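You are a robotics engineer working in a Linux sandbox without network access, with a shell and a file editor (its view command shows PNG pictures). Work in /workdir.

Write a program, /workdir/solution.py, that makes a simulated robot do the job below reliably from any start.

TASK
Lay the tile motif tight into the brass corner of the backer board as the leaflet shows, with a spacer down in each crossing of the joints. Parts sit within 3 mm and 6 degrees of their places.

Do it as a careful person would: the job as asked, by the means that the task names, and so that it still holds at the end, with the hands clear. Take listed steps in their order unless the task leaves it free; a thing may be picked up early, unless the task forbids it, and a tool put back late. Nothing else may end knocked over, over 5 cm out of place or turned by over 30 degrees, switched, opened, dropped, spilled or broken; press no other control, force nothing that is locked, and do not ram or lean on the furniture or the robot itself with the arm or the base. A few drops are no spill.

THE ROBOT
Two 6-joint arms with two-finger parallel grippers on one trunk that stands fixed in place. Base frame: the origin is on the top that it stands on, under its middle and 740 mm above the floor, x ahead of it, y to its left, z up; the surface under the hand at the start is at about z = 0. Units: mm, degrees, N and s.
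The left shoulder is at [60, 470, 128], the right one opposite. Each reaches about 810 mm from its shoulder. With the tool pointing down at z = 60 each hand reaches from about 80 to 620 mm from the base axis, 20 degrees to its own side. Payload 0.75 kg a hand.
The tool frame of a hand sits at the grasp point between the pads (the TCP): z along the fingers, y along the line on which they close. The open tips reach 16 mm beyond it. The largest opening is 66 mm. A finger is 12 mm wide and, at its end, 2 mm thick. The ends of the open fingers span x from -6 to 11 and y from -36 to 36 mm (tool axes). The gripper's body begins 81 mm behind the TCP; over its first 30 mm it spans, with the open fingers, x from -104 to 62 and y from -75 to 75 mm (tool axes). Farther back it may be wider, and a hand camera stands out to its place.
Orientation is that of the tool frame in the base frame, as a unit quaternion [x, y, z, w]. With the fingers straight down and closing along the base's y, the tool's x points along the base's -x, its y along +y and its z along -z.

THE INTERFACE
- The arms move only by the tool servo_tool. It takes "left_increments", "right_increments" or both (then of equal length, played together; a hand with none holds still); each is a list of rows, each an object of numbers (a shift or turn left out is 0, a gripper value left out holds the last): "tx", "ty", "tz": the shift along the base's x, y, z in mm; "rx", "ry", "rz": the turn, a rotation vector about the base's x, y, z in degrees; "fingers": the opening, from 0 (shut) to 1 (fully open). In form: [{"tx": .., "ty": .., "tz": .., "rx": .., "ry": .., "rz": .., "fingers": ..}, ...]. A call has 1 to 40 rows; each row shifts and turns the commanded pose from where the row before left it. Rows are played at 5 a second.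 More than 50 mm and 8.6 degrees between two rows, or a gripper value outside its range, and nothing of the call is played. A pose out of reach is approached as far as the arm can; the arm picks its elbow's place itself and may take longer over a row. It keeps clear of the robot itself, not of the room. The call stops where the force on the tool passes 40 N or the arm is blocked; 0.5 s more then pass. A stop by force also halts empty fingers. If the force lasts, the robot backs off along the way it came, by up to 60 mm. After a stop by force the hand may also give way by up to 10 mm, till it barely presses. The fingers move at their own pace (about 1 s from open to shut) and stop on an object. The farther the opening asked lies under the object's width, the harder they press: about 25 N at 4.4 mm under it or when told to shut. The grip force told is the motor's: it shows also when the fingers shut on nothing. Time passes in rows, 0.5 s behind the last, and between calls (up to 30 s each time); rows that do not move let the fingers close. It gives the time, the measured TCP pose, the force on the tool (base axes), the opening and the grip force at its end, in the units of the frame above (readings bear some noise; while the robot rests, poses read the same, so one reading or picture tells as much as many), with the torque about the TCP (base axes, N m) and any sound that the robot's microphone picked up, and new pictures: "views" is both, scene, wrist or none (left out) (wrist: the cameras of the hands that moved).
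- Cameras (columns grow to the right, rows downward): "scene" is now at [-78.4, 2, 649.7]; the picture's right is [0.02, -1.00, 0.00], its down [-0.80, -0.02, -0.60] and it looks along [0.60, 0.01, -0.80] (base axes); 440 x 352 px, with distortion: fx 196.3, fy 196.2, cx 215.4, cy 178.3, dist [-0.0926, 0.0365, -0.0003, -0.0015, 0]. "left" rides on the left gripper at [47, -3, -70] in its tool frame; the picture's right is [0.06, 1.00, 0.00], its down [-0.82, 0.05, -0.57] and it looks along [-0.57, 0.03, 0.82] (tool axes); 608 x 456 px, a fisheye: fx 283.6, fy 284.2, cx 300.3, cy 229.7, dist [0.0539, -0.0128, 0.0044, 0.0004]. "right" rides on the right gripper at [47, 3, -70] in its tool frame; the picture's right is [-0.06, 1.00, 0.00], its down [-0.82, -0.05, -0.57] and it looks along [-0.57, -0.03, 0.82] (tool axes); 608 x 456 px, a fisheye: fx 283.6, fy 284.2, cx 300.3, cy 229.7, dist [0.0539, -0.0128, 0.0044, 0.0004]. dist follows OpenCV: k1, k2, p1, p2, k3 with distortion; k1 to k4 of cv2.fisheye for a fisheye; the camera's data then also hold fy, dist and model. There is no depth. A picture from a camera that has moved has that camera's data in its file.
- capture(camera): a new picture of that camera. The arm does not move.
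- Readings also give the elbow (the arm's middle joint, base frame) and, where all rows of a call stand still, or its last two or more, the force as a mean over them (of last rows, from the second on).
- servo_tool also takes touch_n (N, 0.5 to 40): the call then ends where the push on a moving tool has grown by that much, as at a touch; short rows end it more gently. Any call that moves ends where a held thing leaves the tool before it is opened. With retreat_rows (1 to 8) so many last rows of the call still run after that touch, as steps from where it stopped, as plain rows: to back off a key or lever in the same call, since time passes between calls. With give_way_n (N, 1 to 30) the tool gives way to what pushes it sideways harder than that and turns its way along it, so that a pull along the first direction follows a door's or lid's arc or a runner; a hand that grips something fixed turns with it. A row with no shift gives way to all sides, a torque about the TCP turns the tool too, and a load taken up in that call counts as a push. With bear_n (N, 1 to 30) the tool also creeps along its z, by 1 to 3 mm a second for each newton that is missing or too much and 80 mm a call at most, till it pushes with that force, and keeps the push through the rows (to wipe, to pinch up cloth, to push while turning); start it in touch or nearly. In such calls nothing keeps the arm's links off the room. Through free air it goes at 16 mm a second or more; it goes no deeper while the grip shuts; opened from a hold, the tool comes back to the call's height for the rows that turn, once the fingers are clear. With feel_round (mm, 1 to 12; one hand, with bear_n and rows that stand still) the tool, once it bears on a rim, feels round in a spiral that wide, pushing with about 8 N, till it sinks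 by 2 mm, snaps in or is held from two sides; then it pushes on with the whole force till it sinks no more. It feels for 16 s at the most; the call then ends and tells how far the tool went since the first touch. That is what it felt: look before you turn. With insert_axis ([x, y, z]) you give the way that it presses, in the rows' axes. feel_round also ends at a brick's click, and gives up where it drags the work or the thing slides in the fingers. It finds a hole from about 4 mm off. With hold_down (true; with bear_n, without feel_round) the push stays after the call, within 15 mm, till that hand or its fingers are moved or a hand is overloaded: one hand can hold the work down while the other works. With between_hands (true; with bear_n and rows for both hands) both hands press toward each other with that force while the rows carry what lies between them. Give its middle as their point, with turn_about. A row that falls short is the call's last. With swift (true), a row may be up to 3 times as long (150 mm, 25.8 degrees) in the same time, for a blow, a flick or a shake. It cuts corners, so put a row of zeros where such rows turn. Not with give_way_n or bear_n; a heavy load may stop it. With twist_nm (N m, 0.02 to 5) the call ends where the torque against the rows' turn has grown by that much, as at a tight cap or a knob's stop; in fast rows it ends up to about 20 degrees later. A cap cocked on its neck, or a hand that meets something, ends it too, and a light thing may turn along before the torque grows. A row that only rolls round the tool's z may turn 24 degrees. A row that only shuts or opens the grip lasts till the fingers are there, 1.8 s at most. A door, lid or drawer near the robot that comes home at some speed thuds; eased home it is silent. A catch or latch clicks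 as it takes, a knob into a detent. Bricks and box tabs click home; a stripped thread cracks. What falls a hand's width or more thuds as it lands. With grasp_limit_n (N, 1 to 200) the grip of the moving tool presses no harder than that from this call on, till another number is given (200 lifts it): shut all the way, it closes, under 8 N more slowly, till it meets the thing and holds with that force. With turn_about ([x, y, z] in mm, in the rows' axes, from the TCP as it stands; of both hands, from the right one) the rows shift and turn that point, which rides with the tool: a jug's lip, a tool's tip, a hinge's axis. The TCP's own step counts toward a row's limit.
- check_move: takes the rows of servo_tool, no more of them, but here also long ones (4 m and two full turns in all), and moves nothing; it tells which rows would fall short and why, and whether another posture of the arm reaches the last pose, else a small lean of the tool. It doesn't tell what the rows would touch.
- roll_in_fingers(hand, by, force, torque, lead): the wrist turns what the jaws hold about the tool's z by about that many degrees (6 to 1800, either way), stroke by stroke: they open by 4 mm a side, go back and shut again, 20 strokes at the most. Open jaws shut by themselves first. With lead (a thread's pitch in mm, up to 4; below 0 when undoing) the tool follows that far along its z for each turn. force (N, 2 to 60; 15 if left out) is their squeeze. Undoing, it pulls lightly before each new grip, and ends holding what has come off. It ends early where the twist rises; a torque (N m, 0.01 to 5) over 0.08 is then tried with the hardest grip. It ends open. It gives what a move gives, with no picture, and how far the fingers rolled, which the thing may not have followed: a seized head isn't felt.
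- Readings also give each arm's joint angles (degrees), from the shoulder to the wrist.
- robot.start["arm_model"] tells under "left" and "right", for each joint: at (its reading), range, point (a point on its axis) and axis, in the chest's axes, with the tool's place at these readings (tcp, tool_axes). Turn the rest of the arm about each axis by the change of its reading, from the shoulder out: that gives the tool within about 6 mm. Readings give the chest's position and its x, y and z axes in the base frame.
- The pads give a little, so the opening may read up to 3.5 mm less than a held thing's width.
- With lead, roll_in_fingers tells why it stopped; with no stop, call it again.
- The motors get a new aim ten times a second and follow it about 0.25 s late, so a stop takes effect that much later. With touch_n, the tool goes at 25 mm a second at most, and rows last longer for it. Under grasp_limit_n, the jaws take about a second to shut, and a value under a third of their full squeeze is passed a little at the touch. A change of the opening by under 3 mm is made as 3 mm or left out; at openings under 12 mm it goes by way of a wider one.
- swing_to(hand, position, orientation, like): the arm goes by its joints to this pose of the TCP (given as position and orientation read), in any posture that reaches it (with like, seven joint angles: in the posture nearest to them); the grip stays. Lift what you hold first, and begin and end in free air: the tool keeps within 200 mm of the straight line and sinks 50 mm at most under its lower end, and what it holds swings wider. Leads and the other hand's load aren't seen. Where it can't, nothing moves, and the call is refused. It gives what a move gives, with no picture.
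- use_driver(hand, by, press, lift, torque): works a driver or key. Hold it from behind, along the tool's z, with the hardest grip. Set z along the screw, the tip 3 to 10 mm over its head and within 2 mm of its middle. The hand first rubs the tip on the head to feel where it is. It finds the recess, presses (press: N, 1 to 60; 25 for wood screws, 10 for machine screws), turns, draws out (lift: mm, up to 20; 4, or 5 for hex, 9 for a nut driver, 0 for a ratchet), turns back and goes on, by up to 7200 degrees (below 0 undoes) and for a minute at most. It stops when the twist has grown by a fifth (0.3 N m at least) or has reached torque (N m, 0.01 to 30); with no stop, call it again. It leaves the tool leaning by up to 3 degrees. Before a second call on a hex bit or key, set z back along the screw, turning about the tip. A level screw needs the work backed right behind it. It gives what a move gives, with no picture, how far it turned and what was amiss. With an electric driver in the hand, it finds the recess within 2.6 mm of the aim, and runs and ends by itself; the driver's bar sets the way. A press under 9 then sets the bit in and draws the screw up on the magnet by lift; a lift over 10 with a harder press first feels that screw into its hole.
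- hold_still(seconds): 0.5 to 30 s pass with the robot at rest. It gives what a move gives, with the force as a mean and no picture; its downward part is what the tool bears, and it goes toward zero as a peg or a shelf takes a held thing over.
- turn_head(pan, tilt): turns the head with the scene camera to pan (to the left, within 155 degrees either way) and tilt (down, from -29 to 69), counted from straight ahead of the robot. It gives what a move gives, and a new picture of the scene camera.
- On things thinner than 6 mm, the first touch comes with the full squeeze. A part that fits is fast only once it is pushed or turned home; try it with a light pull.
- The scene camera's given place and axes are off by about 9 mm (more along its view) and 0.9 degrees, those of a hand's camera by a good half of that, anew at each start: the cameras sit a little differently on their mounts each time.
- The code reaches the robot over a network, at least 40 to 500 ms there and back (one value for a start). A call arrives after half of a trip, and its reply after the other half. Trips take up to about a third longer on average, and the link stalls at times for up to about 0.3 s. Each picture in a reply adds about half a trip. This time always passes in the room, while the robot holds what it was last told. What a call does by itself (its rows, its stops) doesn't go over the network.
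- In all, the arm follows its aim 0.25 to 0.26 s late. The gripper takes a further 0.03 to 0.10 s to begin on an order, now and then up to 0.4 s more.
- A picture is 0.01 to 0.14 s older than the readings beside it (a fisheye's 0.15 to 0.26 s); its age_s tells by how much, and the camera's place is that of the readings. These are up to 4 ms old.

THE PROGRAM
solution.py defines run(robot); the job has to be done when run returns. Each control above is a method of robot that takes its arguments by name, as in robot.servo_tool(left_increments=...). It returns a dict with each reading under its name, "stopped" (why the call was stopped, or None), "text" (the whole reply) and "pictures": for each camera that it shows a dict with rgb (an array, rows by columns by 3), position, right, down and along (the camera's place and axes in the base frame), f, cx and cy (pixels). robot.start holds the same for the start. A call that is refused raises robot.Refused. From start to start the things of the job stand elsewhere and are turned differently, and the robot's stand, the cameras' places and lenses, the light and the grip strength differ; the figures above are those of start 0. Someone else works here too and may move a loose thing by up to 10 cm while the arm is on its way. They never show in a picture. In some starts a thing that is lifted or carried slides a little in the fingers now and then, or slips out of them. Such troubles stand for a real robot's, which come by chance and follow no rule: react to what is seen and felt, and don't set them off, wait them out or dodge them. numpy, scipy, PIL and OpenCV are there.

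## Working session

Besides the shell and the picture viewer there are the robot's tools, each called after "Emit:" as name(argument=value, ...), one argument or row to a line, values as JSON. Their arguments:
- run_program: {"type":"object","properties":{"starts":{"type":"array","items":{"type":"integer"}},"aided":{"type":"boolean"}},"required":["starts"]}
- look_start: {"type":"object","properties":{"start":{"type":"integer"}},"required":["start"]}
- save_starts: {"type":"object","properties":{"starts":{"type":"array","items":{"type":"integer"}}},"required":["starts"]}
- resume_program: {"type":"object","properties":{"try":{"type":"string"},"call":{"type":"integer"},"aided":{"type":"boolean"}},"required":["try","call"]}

Start 0 reads:
time_s: 0.0
left_position: [350.4, 52.1, 219.8]
left_orientation: [0.001, 1.0, 0.007, -0.003]
left_wrist_force: [-0.2, -0.7, 0.0]
left_moment: [-0.01, -0.01, 0.01]
left_opening: 66.1
left_grip_force: 0.0
left_joint angles: [55.2, 35.7, 0.0, 38.2, 0.0, 106.9, 55.1]
left_elbow: [188.0, 286.0, 337.2]
right_position: [339.5, -244.0, 252.4]
right_orientation: [0.0, 1.0, -0.002, -0.004]
right_wrist_force: [0.1, 0.5, -0.4]
right_moment: [0.01, 0.01, 0.0]
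right_opening: 66.1
right_grip_force: 0.0
right_joint angles: [38.9, 0.6, 0.0, 84.7, 0.2, 95.3, 38.8]
right_elbow: [109.1, -430.9, 426.9]
chest position: [-0.1, -0.0, 127.9]
chest axes: [[1.0, -0.0002, 0.0], [0.0002, 1.0, 0.0], [0.0, 0.0, 1.0]]
head pan, tilt: [1.4, 53.2]
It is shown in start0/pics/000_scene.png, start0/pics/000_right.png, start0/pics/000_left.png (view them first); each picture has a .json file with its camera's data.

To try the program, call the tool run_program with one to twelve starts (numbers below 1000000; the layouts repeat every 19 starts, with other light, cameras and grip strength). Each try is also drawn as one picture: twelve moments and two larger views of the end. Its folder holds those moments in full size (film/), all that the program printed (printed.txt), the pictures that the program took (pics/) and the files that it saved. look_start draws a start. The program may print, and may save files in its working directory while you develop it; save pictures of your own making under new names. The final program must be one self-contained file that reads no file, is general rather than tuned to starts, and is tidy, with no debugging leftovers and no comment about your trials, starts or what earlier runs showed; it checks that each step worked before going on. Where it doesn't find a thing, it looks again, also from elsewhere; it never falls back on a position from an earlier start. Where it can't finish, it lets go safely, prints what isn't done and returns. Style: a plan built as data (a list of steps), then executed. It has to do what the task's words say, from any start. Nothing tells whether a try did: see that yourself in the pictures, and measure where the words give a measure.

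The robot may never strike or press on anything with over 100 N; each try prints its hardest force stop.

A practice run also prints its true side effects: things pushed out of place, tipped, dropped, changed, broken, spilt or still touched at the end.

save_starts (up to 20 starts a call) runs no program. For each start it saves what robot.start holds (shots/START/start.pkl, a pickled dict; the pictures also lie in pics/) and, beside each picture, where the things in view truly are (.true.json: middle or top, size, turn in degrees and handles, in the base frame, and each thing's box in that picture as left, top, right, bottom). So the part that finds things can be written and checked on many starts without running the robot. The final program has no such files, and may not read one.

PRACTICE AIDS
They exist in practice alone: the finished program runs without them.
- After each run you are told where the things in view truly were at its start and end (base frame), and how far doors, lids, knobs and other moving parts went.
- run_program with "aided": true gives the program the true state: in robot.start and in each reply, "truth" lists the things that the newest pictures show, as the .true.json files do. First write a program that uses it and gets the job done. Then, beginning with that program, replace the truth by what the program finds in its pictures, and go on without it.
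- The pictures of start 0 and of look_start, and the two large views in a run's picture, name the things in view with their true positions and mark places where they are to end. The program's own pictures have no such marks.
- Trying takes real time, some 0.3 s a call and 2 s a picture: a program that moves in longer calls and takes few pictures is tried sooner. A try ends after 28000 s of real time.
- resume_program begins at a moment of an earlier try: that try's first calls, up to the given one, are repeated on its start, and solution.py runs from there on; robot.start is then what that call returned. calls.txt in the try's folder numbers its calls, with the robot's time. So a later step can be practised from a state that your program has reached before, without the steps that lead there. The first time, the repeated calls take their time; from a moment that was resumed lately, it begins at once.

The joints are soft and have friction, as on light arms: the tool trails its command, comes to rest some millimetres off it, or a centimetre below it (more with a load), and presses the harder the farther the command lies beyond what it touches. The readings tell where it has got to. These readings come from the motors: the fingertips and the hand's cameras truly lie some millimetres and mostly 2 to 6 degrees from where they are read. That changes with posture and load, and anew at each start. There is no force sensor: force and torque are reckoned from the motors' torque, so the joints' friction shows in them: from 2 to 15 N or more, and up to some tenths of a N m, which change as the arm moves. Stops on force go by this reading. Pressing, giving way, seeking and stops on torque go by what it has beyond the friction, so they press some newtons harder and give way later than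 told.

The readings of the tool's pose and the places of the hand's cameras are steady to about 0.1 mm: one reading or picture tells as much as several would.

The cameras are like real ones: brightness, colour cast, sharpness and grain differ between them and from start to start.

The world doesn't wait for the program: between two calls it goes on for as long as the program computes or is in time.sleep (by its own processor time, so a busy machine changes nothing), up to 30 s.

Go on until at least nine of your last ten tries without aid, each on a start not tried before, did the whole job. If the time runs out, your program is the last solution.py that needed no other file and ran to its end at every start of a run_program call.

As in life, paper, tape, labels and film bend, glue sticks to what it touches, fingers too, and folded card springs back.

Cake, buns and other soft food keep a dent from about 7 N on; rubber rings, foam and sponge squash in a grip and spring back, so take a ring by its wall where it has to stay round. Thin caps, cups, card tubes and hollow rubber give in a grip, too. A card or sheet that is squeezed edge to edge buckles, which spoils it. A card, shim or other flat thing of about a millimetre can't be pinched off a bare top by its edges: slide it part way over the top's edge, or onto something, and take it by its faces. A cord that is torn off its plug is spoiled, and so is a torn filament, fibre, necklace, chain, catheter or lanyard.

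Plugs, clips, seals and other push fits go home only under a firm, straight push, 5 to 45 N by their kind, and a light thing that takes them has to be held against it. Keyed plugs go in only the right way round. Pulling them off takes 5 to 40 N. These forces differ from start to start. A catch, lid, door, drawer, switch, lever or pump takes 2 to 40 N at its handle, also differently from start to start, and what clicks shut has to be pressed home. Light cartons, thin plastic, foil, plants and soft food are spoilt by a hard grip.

```bash
cd /workdir; ls -laR . | head -50; for f in start0/pics/*.json; do echo $f; cat $f; echo; done; nproc; free -g; python3 -V
```

```text
.:
total 16
drwxr-xr-x  4 agent agent 4096 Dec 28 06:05 .
drwxr-xr-x 22 root  root  4096 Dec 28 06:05 ..
drwxr-xr-x  2 agent agent 4096 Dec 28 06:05 pics
drwxr-xr-x  3 agent agent 4096 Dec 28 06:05 start0

./pics:
total 8
drwxr-xr-x 2 agent agent 4096 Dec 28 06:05 .
drwxr-xr-x 4 agent agent 4096 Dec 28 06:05 ..

./start0:
total 12
drwxr-xr-x 3 agent agent 4096 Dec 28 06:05 .
drwxr-xr-x 4 agent agent 4096 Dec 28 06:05 ..
drwxr-xr-x 2 agent agent 4096 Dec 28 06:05 pics

./start0/pics:
total 1016
drwxr-xr-x 2 agent agent   4096 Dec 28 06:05 .
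drwxr-xr-x 3 agent agent   4096 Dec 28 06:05 ..
-rw-r--r-- 1 agent agent    268 Jan  1  1970 000_left.json
-rw-r--r-- 1 agent agent 377002 Jan  1  1970 000_left.png
-rw-r--r-- 1 agent agent    272 Jan  1  1970 000_right.json
-rw-r--r-- 1 agent agent 375883 Jan  1  1970 000_right.png
-rw-r--r-- 1 agent agent    272 Jan  1  1970 000_scene.json
-rw-r--r-- 1 agent agent 262000 Jan  1  1970 000_scene.png
start0/pics/000_left.json
{"position": [304.3, 48.4, 290.2], "right": [-0.0572, 0.9983, 0.0143], "down": [0.8211, 0.0389, 0.5696], "along": [0.568, 0.0443, -0.8218], "f": 283.6, "cx": 300.3, "cy": 229.7, "fy": 284.2, "dist": [0.0539, -0.0128, 0.0044, 0.0004], "model": "fisheye", "age_s": 0.22}
start0/pics/000_right.json
{"position": [293.6, -240.3, 323.2], "right": [0.0599, 0.9982, -0.0043], "down": [0.8219, -0.0469, 0.5677], "along": [0.5665, -0.0375, -0.8233], "f": 283.6, "cx": 300.3, "cy": 229.7, "fy": 284.2, "dist": [0.0539, -0.0128, 0.0044, 0.0004], "model": "fisheye", "age_s": 0.2}
start0/pics/000_scene.json
{"position": [-78.4, 2.0, 649.7], "right": [0.0242, -0.9997, 0.0], "down": [-0.8006, -0.0194, -0.5989], "along": [0.5987, 0.0145, -0.8008], "f": 196.3, "cx": 215.4, "cy": 178.3, "fy": 196.2, "dist": [-0.0926, 0.0365, -0.0003, -0.0015, 0], "model": "radial", "age_s": 0.03}
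2
               total        used        free      shared  buff/cache   available
Mem:               3           0           3           0           0           3
Swap:              0           0           0
Python 3.13.15
```

View /workdir/start0/pics/000_scene.png

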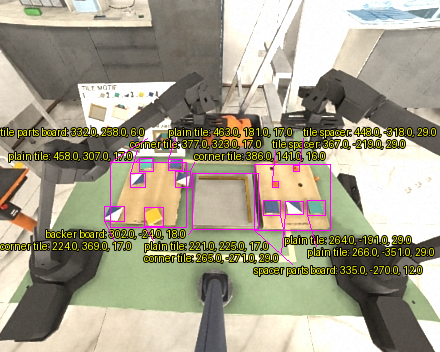

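View /workdir/start0/pics/000_right.png

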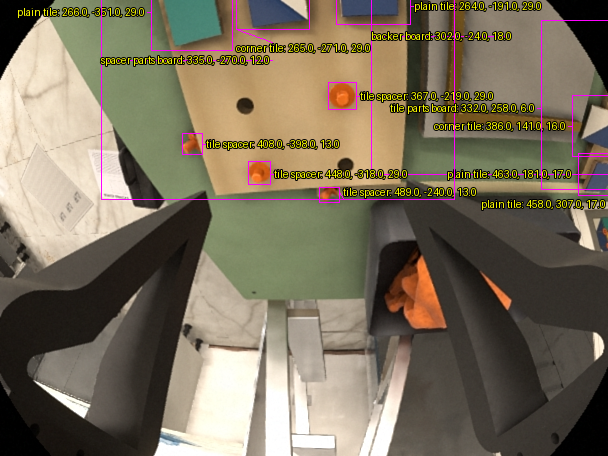

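View /workdir/start0/pics/000_left.png

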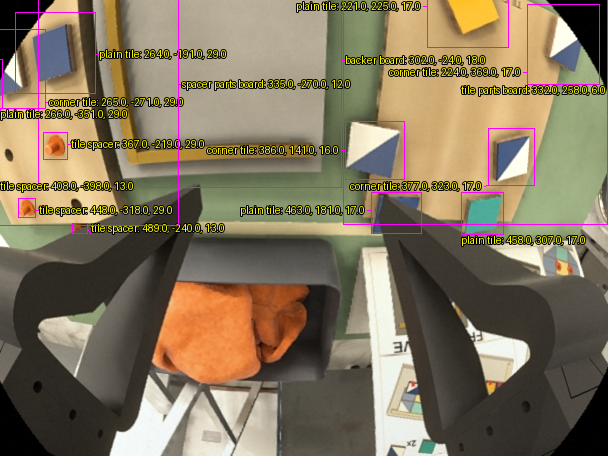

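Emit:
save_starts(
  starts=[0,1,2,3,4,5,6,7,8,9,10,11,12,13,14,15,16,17,18],
)

```text
shots/0: start.pkl, pics/000_scene.true.json, pics/000_right.true.json, pics/000_left.true.json
shots/1: start.pkl, pics/000_scene.true.json, pics/000_right.true.json, pics/000_left.true.json
shots/2: start.pkl, pics/000_scene.true.json, pics/000_right.true.json, pics/000_left.true.json
shots/3: start.pkl, pics/000_scene.true.json, pics/000_right.true.json, pics/000_left.true.json
shots/4: start.pkl, pics/000_scene.true.json, pics/000_right.true.json, pics/000_left.true.json
shots/5: start.pkl, pics/000_scene.true.json, pics/000_right.true.json, pics/000_left.true.json
shots/6: start.pkl, pics/000_scene.true.json, pics/000_right.true.json, pics/000_left.true.json
shots/7: start.pkl, pics/000_scene.true.json, pics/000_right.true.json, pics/000_left.true.json
shots/8: start.pkl, pics/000_scene.true.json, pics/000_right.true.json, pics/000_left.true.json
shots/9: start.pkl, pics/000_scene.true.json, pics/000_right.true.json, pics/000_left.true.json
shots/10: start.pkl, pics/000_scene.true.json, pics/000_right.true.json, pics/000_left.true.json
shots/11: start.pkl, pics/000_scene.true.json, pics/000_right.true.json, pics/000_left.true.json
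shots/12: start.pkl, pics/000_scene.true.json, pics/000_right.true.json, pics/000_left.true.json
shots/13: start.pkl, pics/000_scene.true.json, pics/000_right.true.json, pics/000_left.true.json
shots/14: start.pkl, pics/000_scene.true.json, pics/000_right.true.json, pics/000_left.true.json
shots/15: start.pkl, pics/000_scene.true.json, pics/000_right.true.json, pics/000_left.true.json
shots/16: start.pkl, pics/000_scene.true.json, pics/000_right.true.json, pics/000_left.true.json
shots/17: start.pkl, pics/000_scene.true.json, pics/000_right.true.json, pics/000_left.true.json
shots/18: start.pkl, pics/000_scene.true.json, pics/000_right.true.json, pics/000_left.true.json
```

Emit:
look_start(
  start=1,
)

```text
time_s: 0.0
left_position: [353.1, 34.6, 218.8]
left_orientation: [0.001, 1.0, 0.006, -0.003]
left_wrist_force: [0.0, 1.2, -0.4]
left_moment: [-0.01, -0.02, 0.01]
left_opening: 66.0
left_grip_force: 0.1
left_joint angles: [56.1, 43.8, 0.0, 23.7, -0.1, 113.4, 55.9]
left_elbow: [200.0, 261.8, 303.0]
right_position: [308.5, -283.1, 295.0]
right_orientation: [0.0, 1.0, -0.003, -0.003]
right_wrist_force: [-0.8, -0.4, 0.3]
right_moment: [-0.02, 0.02, 0.03]
right_opening: 66.0
right_grip_force: 0.0
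right_joint angles: [37.0, -7.7, 0.0, 85.9, -0.1, 102.3, 36.9]
right_elbow: [75.2, -459.3, 433.1]
chest position: [0.1, -0.0, 128.1]
chest axes: [[1.0, -0.0002, 0.0], [0.0002, 1.0, 0.0], [0.0, 0.0, 1.0]]
head pan, tilt: [-3.1, 52.0]
pictures: runs/002_start1/pics/000_scene.png, runs/002_start1/pics/000_right.png, runs/002_start1/pics/000_left.png
```

```bash
cd /workdir; ls -R shots/0; cat shots/0/pics/000_scene.true.json; echo; python3 -c "
import pickle
d=pickle.load(open('shots/0/start.pkl','rb'))
for k,v in d.items():
    if k=='pictures':
        for c,p in v.items(): print(c,{a:(b if a!='rgb' else b.shape) for a,b in p.items()})
    else: print(k,repr(v))
"; pip list 2>/dev/null
```

```text
shots/0:
pics
start.pkl

shots/0/pics:
000_left.json
000_left.png
000_left.true.json
000_right.json
000_right.png
000_right.true.json
000_scene.json
000_scene.png
000_scene.true.json
{"time_s": 0.0, "things": [{"name": "backer board", "centre": [302.0, -24.0, 18.0], "size": [220.0, 220.0, 36.0], "yaw": -179.0, "tilt": 0, "foot_top_z": [0.0, 36.0], "box": [192, 173, 258, 229]}, {"name": "corner tile", "centre": [386.0, 141.0, 16.0], "size": [50.0, 50.0, 10.0], "yaw": 89.0, "tilt": 29, "foot_top_z": [0.0, 33.0], "box": [175, 171, 190, 187]}, {"name": "plain tile", "centre": [458.0, 307.0, 17.0], "size": [50.0, 50.0, 10.0], "yaw": -79.0, "tilt": 0, "foot_top_z": [12.0, 22.0], "box": [139, 158, 153, 171]}, {"name": "corner tile", "centre": [377.0, 323.0, 17.0], "size": [50.0, 50.0, 10.0], "yaw": -71.0, "tilt": 0, "foot_top_z": [12.0, 22.0], "box": [130, 173, 145, 187]}, {"name": "plain tile", "centre": [463.0, 181.0, 17.0], "size": [50.0, 50.0, 10.0], "yaw": 0.0, "tilt": 0, "foot_top_z": [12.0, 22.0], "box": [168, 159, 182, 170]}, {"name": "plain tile", "centre": [221.0, 225.0, 17.0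], "size": [50.0, 50.0, 10.0], "yaw": 34.0, "tilt": 0, "foot_top_z": [12.0, 22.0], "box": [144, 207, 163, 226]}, {"name": "plain tile", "centre": [264.0, -191.0, 29.0], "size": [50.0, 50.0, 10.0], "yaw": -89.0, "tilt": 0, "foot_top_z": [24.0, 34.0], "box": [263, 200, 280, 215]}, {"name": "corner tile", "centre": [224.0, 369.0, 17.0], "size": [50.0, 50.0, 10.0], "yaw": 86.0, "tilt": 0, "foot_top_z": [12.0, 22.0], "box": [104, 206, 124, 221]}, {"name": "plain tile", "centre": [266.0, -351.0, 29.0], "size": [50.0, 50.0, 10.0], "yaw": -89.0, "tilt": 0, "foot_top_z": [24.0, 34.0], "box": [307, 200, 325, 215]}, {"name": "corner tile", "centre": [265.0, -271.0, 29.0], "size": [50.0, 50.0, 10.0], "yaw": 1.0, "tilt": 0, "foot_top_z": [24.0, 34.0], "box": [285, 201, 303, 214]}, {"name": "tile spacer", "centre": [367.0, -219.0, 29.0], "size": [26.0, 26.0, 24.0], "yaw": -89.0, "tilt": 0, "foot_top_z": [17.0, 41.0], "box": [272, 181, 278, 187]}, {"name": "tile spacer", "centre": [408.0, -398.0, 13.0], "size": [26.0, 26.0, 24.0], "yaw": -128.0, "tilt": 44, "foot_top_z": [-9.0, 34.0]}, {"name": "tile spacer", "centre": [489.0, -240.0, 13.0], "size": [26.0, 26.0, 24.0], "yaw": -134.0, "tilt": 54, "foot_top_z": [-6.0, 33.0]}, {"name": "tile spacer", "centre": [448.0, -318.0, 29.0], "size": [26.0, 26.0, 24.0], "yaw": -89.0, "tilt": 0, "foot_top_z": [17.0, 41.0], "box": [293, 165, 299, 171]}, {"name": "spacer parts board", "centre": [335.0, -270.0, 12.0], "size": [230.0, 280.0, 24.0], "yaw": -89.0, "tilt": 0, "foot_top_z": [0.0, 24.0], "box": [254, 164, 330, 230]}, {"name": "tile parts board", "centre": [332.0, 258.0, 6.0], "size": [230.0, 280.0, 12.0], "yaw": -90.0, "tilt": 0, "foot_top_z": [0.0, 12.0], "box": [110, 162, 186, 227]}]}
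stopped None
text 'time_s: 0.0\nleft_position: [350.4, 52.1, 219.8]\nleft_orientation: [0.001, 1.0, 0.007, -0.003]\nleft_wrist_force: [-0.2, -0.7, 0.0]\nleft_moment: [-0.01, -0.01, 0.01]\nleft_opening: 66.1\nleft_grip_force: 0.0\nleft_joint angles: [55.2, 35.7, 0.0, 38.2, 0.0, 106.9, 55.1]\nleft_elbow: [188.0, 286.0, 337.2]\nright_position: [339.5, -244.0, 252.4]\nright_orientation: [0.0, 1.0, -0.002, -0.004]\nright_wrist_force: [0.1, 0.5, -0.4]\nright_moment: [0.01, 0.01, 0.0]\nright_opening: 66.1\nright_grip_force: 0.0\nright_joint angles: [38.9, 0.6, 0.0, 84.7, 0.2, 95.3, 38.8]\nright_elbow: [109.1, -430.9, 426.9]\nchest position: [-0.1, -0.0, 127.9]\nchest axes: [[1.0, -0.0002, 0.0], [0.0002, 1.0, 0.0], [0.0, 0.0, 1.0]]\nhead pan, tilt: [1.4, 53.2]'
time_s 0.0
left_position [350.4, 52.1, 219.8]
left_orientation [0.001, 1.0, 0.007, -0.003]
left_wrist_force [-0.2, -0.7, 0.0]
left_moment [-0.01, -0.01, 0.01]
left_opening 66.1
left_grip_force 0.0
left_joint angles [55.2, 35.7, 0.0, 38.2, 0.0, 106.9, 55.1]
left_elbow [188.0, 286.0, 337.2]
right_position [339.5, -244.0, 252.4]
right_orientation [0.0, 1.0, -0.002, -0.004]
right_wrist_force [0.1, 0.5, -0.4]
right_moment [0.01, 0.01, 0.0]
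right_opening 66.1
right_grip_force 0.0
right_joint angles [38.9, 0.6, 0.0, 84.7, 0.2, 95.3, 38.8]
right_elbow [109.1, -430.9, 426.9]
chest position [-0.1, -0.0, 127.9]
chest axes [[1.0, -0.0002, 0.0], [0.0002, 1.0, 0.0], [0.0, 0.0, 1.0]]
head pan, tilt [1.4, 53.2]
scene {'position': array([-78.4,   2. , 649.7]), 'right': array([ 0.0242, -0.9997,  0.    ]), 'down': array([-0.8006, -0.0194, -0.5989]), 'along': array([ 0.5987,  0.0145, -0.8008]), 'f': 196.3, 'cx': 215.4, 'cy': 178.3, 'fy': 196.2, 'dist': array([-0.0926,  0.0365, -0.0003, -0.0015,  0.    ]), 'model': 'radial', 'age_s': 0.03, 'rgb': (352, 440, 3)}
right {'position': array([ 293.6, -240.3,  323.2]), 'right': array([ 0.0599,  0.9982, -0.0043]), 'down': array([ 0.8219, -0.0469,  0.5677]), 'along': array([ 0.5665, -0.0375, -0.8233]), 'f': 283.6, 'cx': 300.3, 'cy': 229.7, 'fy': 284.2, 'dist': array([ 0.0539, -0.0128,  0.0044,  0.0004]), 'model': 'fisheye', 'age_s': 0.2, 'rgb': (456, 608, 3)}
left {'position': array([304.3,  48.4, 290.2]), 'right': array([-0.0572,  0.9983,  0.0143]), 'down': array([0.8211, 0.0389, 0.5696]), 'along': array([ 0.568 ,  0.0443, -0.8218]), 'f': 283.6, 'cx': 300.3, 'cy': 229.7, 'fy': 284.2, 'dist': array([ 0.0539, -0.0128,  0.0044,  0.0004]), 'model': 'fisheye', 'age_s': 0.22, 'rgb': (456, 608, 3)}
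arm_model {'left': {'at': [55.19, 35.73, 0.0, 38.24, -0.04, 106.94, 55.06], 'range': [[-175.0, 175.0], [-104.0, 70.0], [0.0, 0.0], [2.0, 178.0], [-175.0, 175.0], [-105.0, 126.0], [-175.0, 175.0]], 'point': [[60.0, 470.0, -48.0], [60.0, 470.0, 0.0], [60.0, 470.0, 0.0], [187.6, 286.5, 208.8], [297.3, 128.6, 264.0], [352.2, 49.7, 291.6], [351.3, 51.1, 186.9]], 'axis': [[0.0, 0.0, -1.0], [0.8211, 0.5708, 0.0], [0.0, 0.0, 0.0], [0.8211, 0.5708, 0.0], [-0.5486, 0.7892, -0.2761], [0.821, 0.571, 0.0007], [0.0085, -0.0134, 0.9999]], 'slides': [False, False, False, False, False, False, False], 'tcp': [350.6, 52.4, 91.9], 'tool_axes': [[-1.0, 0.0012, 0.0077], [0.0013, 0.9999, 0.0134], [-0.0077, 0.0134, -0.9999]]}, 'right': {'at': [38.86, 0.57, 0.0, 84.7, 0.18, 95.34, 38.77], 'range': [[-175.0, 175.0], [-104.0, 70.0], [0.0, 0.0], [2.0, 178.0], [-175.0, 175.0], [-105.0, 126.0], [-175.0, 175.0]], 'point': [[60.0, -470.0, -48.0], [60.0, -470.0, 0.0], [60.0, -470.0, 0.0], [108.7, -430.8, 299.4], [263.9, -305.7, 315.9], [341.5, -243.2, 324.2], [340.4, -243.6, 219.4]], 'axis': [[0.0, 0.0, 1.0], [-0.6274, 0.7787, 0.0], [0.0, 0.0, 0.0], [-0.6274, 0.7787, 0.0], [0.776, 0.6253, 0.0825], [-0.6276, 0.7785, 0.0031], [-0.0102, -0.0043, -0.9999]], 'slides': [False, False, False, False, False, False, False], 'tcp': [339.5, -244.0, 124.4], 'tool_axes': [[-1.0, -0.0011, 0.0094], [-0.0011, 1.0, -0.0043], [-0.0094, -0.0043, -0.9999]]}}
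```

View /workdir/runs/002_start1/pics/000_scene.png

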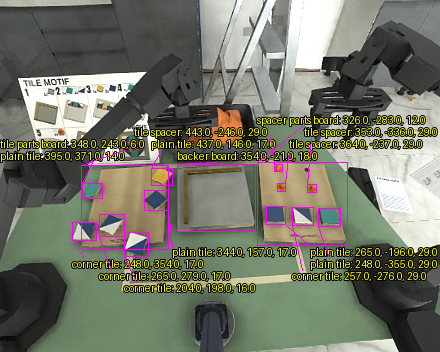

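```bash
cd /workdir; mkdir -p dev view; cat > dev/mont.py <<'E'
import pickle,cv2,numpy as np,sys
def load(s): return pickle.load(open(f'/workdir/shots/{s}/start.pkl','rb'))
for g,ss in enumerate([range(0,6),range(6,12),range(12,19)]):
    ims=[]
    for s in ss:
        im=load(s)['pictures']['scene']['rgb'][50:290,20:400]
        im=cv2.resize(im,None,fx=2,fy=2,interpolation=cv2.INTER_CUBIC)
        cv2.putText(im,str(s),(5,25),0,1,(255,0,0),2)
        ims.append(im)
    while len(ims)%2: ims.append(ims[0]*0)
    M=np.vstack([np.hstack(ims[i:i+2]) for i in range(0,len(ims),2)])
    cv2.imwrite(f'/workdir/view/m{g}.png',M[...,::-1])
E
python3 dev/mont.py; python3 - <<'E'
import json
for s in range(19):
    T={}
    for c in ['scene','left','right']:
        for t in json.load(open(f'/workdir/shots/{s}/pics/000_{c}.true.json'))['things']:
            T[(t['name'],tuple(t['centre']))]=t
    print('start',s)
    for k in sorted(T):
        t=T[k]; print('   ',t['name'],[int(x) for x in t['centre']],[int(x) for x in t['size']],t['yaw'],t['tilt'],t['foot_top_z'],{a:b for a,b in t.items() if a not in('name','centre','size','yaw','tilt','foot_top_z','box')} or '')
    if s>5: break
E
```

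```text
start 0
    backer board [302, -24, 18] [220, 220, 36] -179.0 0 [0.0, 36.0] 
    corner tile [224, 369, 17] [50, 50, 10] 86.0 0 [12.0, 22.0] 
    corner tile [265, -271, 29] [50, 50, 10] 1.0 0 [24.0, 34.0] 
    corner tile [377, 323, 17] [50, 50, 10] -71.0 0 [12.0, 22.0] 
    corner tile [386, 141, 16] [50, 50, 10] 89.0 29 [0.0, 33.0] 
    plain tile [221, 225, 17] [50, 50, 10] 34.0 0 [12.0, 22.0] 
    plain tile [264, -191, 29] [50, 50, 10] -89.0 0 [24.0, 34.0] 
    plain tile [266, -351, 29] [50, 50, 10] -89.0 0 [24.0, 34.0] 
    plain tile [458, 307, 17] [50, 50, 10] -79.0 0 [12.0, 22.0] 
    plain tile [463, 181, 17] [50, 50, 10] 0.0 0 [12.0, 22.0] 
    spacer parts board [335, -270, 12] [230, 280, 24] -89.0 0 [0.0, 24.0] 
    tile parts board [332, 258, 6] [230, 280, 12] -90.0 0 [0.0, 12.0] 
    tile spacer [367, -219, 29] [26, 26, 24] -89.0 0 [17.0, 41.0] 
    tile spacer [408, -398, 13] [26, 26, 24] -128.0 44 [-9.0, 34.0] 
    tile spacer [448, -318, 29] [26, 26, 24] -89.0 0 [17.0, 41.0] 
    tile spacer [489, -240, 13] [26, 26, 24] -134.0 54 [-6.0, 33.0] 
start 1
    backer board [354, -21, 18] [220, 220, 36] -89.0 0 [0.0, 36.0] 
    corner tile [204, 198, 16] [50, 50, 10] -107.0 20 [0.0, 31.0] 
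    corner tile [248, 354, 17] [50, 50, 10] -2.0 0 [12.0, 22.0] 
    corner tile [257, -276, 29] [50, 50, 10] -6.0 0 [24.0, 34.0] 
    corner tile [265, 279, 17] [50, 50, 10] 65.0 0 [12.0, 22.0] 
    plain tile [248, -355, 29] [50, 50, 10] -96.0 0 [24.0, 34.0] 
    plain tile [265, -196, 29] [50, 50, 10] -96.0 0 [24.0, 34.0] 
    plain tile [344, 157, 17] [50, 50, 10] 137.0 0 [12.0, 22.0] 
    plain tile [395, 371, 14] [50, 50, 10] -109.0 17 [0.0, 28.0] 
    plain tile [437, 146, 17] [50, 50, 10] 60.0 0 [12.0, 22.0] 
    spacer parts board [326, -283, 12] [230, 280, 24] -96.0 0 [0.0, 24.0] 
    tile parts board [348, 243, 6] [230, 280, 12] -88.0 0 [0.0, 12.0] 
    tile spacer [353, -336, 29] [26, 26, 24] -96.0 0 [17.0, 41.0] 
    tile spacer [364, -237, 29] [26, 26, 24] -96.0 0 [17.0, 41.0] 
    tile spacer [443, -246, 29] [26, 26, 24] -96.0 0 [17.0, 41.0] 
    tile spacer [482, -305, 13] [26, 26, 24] 19.0 44 [-9.0, 34.0] 
start 2
    backer board [340, -15, 18] [220, 220, 36] -90.0 0 [0.0, 36.0] 
    corner tile [220, 143, 17] [50, 50, 10] -51.0 0 [12.0, 22.0] 
    corner tile [242, -342, 29] [50, 50, 10] 18.0 0 [24.0, 34.0] 
    corner tile [262, 371, 14] [50, 50, 10] -43.0 15 [0.0, 28.0] 
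    corner tile [440, 200, 17] [50, 50, 10] -90.0 0 [12.0, 22.0] 
    plain tile [218, -266, 29] [50, 50, 10] -72.0 0 [24.0, 34.0] 
    plain tile [248, 268, 17] [50, 50, 10] 150.0 0 [12.0, 22.0] 
    plain tile [266, -418, 29] [50, 50, 10] -72.0 0 [24.0, 34.0] 
    plain tile [319, 168, 17] [50, 50, 10] -132.0 0 [12.0, 22.0] 
    plain tile [457, 275, 17] [50, 50, 10] 123.0 0 [12.0, 22.0] 
    spacer parts board [309, -321, 12] [230, 280, 24] -72.0 0 [0.0, 24.0] 
    tile parts board [350, 245, 6] [230, 280, 12] -90.0 0 [0.0, 12.0] 
    tile spacer [324, -263, 29] [26, 26, 24] -72.0 0 [17.0, 41.0] 
    tile spacer [355, -359, 29] [26, 26, 24] -72.0 0 [17.0, 41.0] 
    tile spacer [401, -239, 29] [26, 26, 24] -72.0 0 [17.0, 41.0] 
    tile spacer [472, -424, 13] [26, 26, 24] -50.0 44 [-9.0, 34.0] 
start 3
    backer board [306, 43, 18] [220, 220, 36] -95.0 0 [0.0, 36.0] 
    corner tile [219, -226, 29] [50, 50, 10] 2.0 0 [24.0, 34.0] 
    corner tile [295, 385, 17] [50, 50, 10] 101.0 0 [12.0, 22.0] 
    corner tile [375, 347, 17] [50, 50, 10] 2.0 0 [12.0, 22.0] 
    corner tile [384, 272, 17] [50, 50, 10] 21.0 0 [12.0, 22.0] 
    plain tile [153, 268, 15] [50, 50, 10] -170.0 21 [0.0, 30.0] 
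    plain tile [217, -146, 29] [50, 50, 10] -88.0 0 [24.0, 34.0] 
    plain tile [222, -305, 29] [50, 50, 10] -88.0 0 [24.0, 34.0] 
    plain tile [228, 233, 17] [50, 50, 10] -102.0 0 [12.0, 22.0] 
    plain tile [389, 420, 14] [50, 50, 10] 177.0 20 [0.0, 27.0] 
    spacer parts board [289, -223, 12] [230, 280, 24] -88.0 0 [0.0, 24.0] 
    tile parts board [300, 295, 6] [230, 280, 12] -90.0 0 [0.0, 12.0] 
    tile spacer [320, -172, 29] [26, 26, 24] -88.0 0 [17.0, 41.0] 
    tile spacer [323, -272, 29] [26, 26, 24] -88.0 0 [17.0, 41.0] 
    tile spacer [400, -170, 29] [26, 26, 24] -88.0 0 [17.0, 41.0] 
    tile spacer [403, -270, 29] [26, 26, 24] -88.0 0 [17.0, 41.0] 
start 4
    backer board [318, -81, 18] [220, 220, 36] -89.0 0 [0.0, 36.0] 
    corner tile [204, 142, 17] [50, 50, 10] -42.0 0 [12.0, 22.0] 
    corner tile [280, -325, 29] [50, 50, 10] 0.0 0 [24.0, 34.0] 
    corner tile [359, 275, 17] [50, 50, 10] -81.0 0 [12.0, 22.0] 
    corner tile [434, 198, 17] [50, 50, 10] -17.0 0 [12.0, 22.0] 
    plain tile [270, 319, 17] [50, 50, 10] 136.0 0 [12.0, 22.0] 
    plain tile [280, -405, 29] [50, 50, 10] -90.0 0 [24.0, 34.0] 
    plain tile [280, -245, 29] [50, 50, 10] -90.0 0 [24.0, 34.0] 
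    plain tile [313, 181, 17] [50, 50, 10] 75.0 0 [12.0, 22.0] 
    plain tile [470, 315, 15] [50, 50, 10] 85.0 23 [0.0, 29.0] 
    spacer parts board [350, -325, 12] [230, 280, 24] -90.0 0 [0.0, 24.0] 
    tile parts board [344, 202, 6] [230, 280, 12] -94.0 0 [0.0, 12.0] 
    tile spacer [381, -453, 12] [26, 26, 24] 56.0 0 [0.0, 24.0] 
    tile spacer [382, -275, 29] [26, 26, 24] -90.0 0 [17.0, 41.0] 
    tile spacer [503, -332, 13] [26, 26, 24] 125.0 44 [-9.0, 34.0] 
    tile spacer [571, -422, 10] [26, 26, 24] 91.0 116 [-9.0, 29.0] 
start 5
    backer board [322, -6, 18] [220, 220, 36] -87.0 0 [0.0, 36.0] 
    corner tile [223, -302, 29] [50, 50, 10] 11.0 0 [24.0, 34.0] 
    corner tile [309, 343, 17] [50, 50, 10] 66.0 0 [12.0, 22.0] 
    corner tile [392, 217, 17] [50, 50, 10] -88.0 0 [12.0, 22.0] 
    corner tile [396, 370, 14] [50, 50, 10] 106.0 18 [0.0, 28.0] 
    plain tile [201, 274, 15] [50, 50, 10] -36.0 16 [0.0, 29.0] 
    plain tile [209, -223, 29] [50, 50, 10] -79.0 0 [24.0, 34.0] 
    plain tile [238, -380, 29] [50, 50, 10] -79.0 0 [24.0, 34.0] 
    plain tile [238, 176, 17] [50, 50, 10] 20.0 0 [12.0, 22.0] 
    plain tile [321, 196, 17] [50, 50, 10] -176.0 0 [12.0, 22.0] 
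    spacer parts board [292, -289, 12] [230, 280, 24] -79.0 0 [0.0, 24.0] 
    tile parts board [350, 245, 6] [230, 280, 12] -90.0 0 [0.0, 12.0] 
    tile spacer [315, -234, 29] [26, 26, 24] -79.0 0 [17.0, 41.0] 
    tile spacer [333, -332, 29] [26, 26, 24] -79.0 0 [17.0, 41.0] 
    tile spacer [412, -317, 29] [26, 26, 24] -79.0 0 [17.0, 41.0] 
    tile spacer [464, -227, 12] [26, 26, 24] -15.0 180 [0.0, 24.0] 
start 6
    backer board [278, 23, 18] [220, 220, 36] -179.0 0 [0.0, 36.0] 
    corner tile [157, 265, 16] [50, 50, 10] -131.0 19 [0.0, 32.0] 
    corner tile [213, -226, 29] [50, 50, 10] 2.0 0 [24.0, 34.0] 
    corner tile [305, 340, 17] [50, 50, 10] -90.0 0 [12.0, 22.0] 
    corner tile [390, 215, 17] [50, 50, 10] 170.0 0 [12.0, 22.0] 
    plain tile [211, -146, 29] [50, 50, 10] -88.0 0 [24.0, 34.0] 
    plain tile [215, -306, 29] [50, 50, 10] -88.0 0 [24.0, 34.0] 
    plain tile [249, 175, 15] [50, 50, 10] -89.0 25 [0.0, 30.0] 
    plain tile [314, 261, 17] [50, 50, 10] 149.0 0 [12.0, 22.0] 
    plain tile [378, 366, 17] [50, 50, 10] 25.0 0 [12.0, 22.0] 
    spacer parts board [283, -224, 12] [230, 280, 24] -88.0 0 [0.0, 24.0] 
    tile parts board [300, 295, 6] [230, 280, 12] -90.0 0 [0.0, 12.0] 
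    tile spacer [314, -173, 29] [26, 26, 24] -88.0 0 [17.0, 41.0] 
    tile spacer [369, -392, 10] [26, 26, 24] -171.0 116 [-9.0, 29.0] 
    tile spacer [394, -171, 29] [26, 26, 24] -88.0 0 [17.0, 41.0] 
    tile spacer [440, -231, 13] [26, 26, 24] 130.0 44 [-9.0, 34.0] 
```

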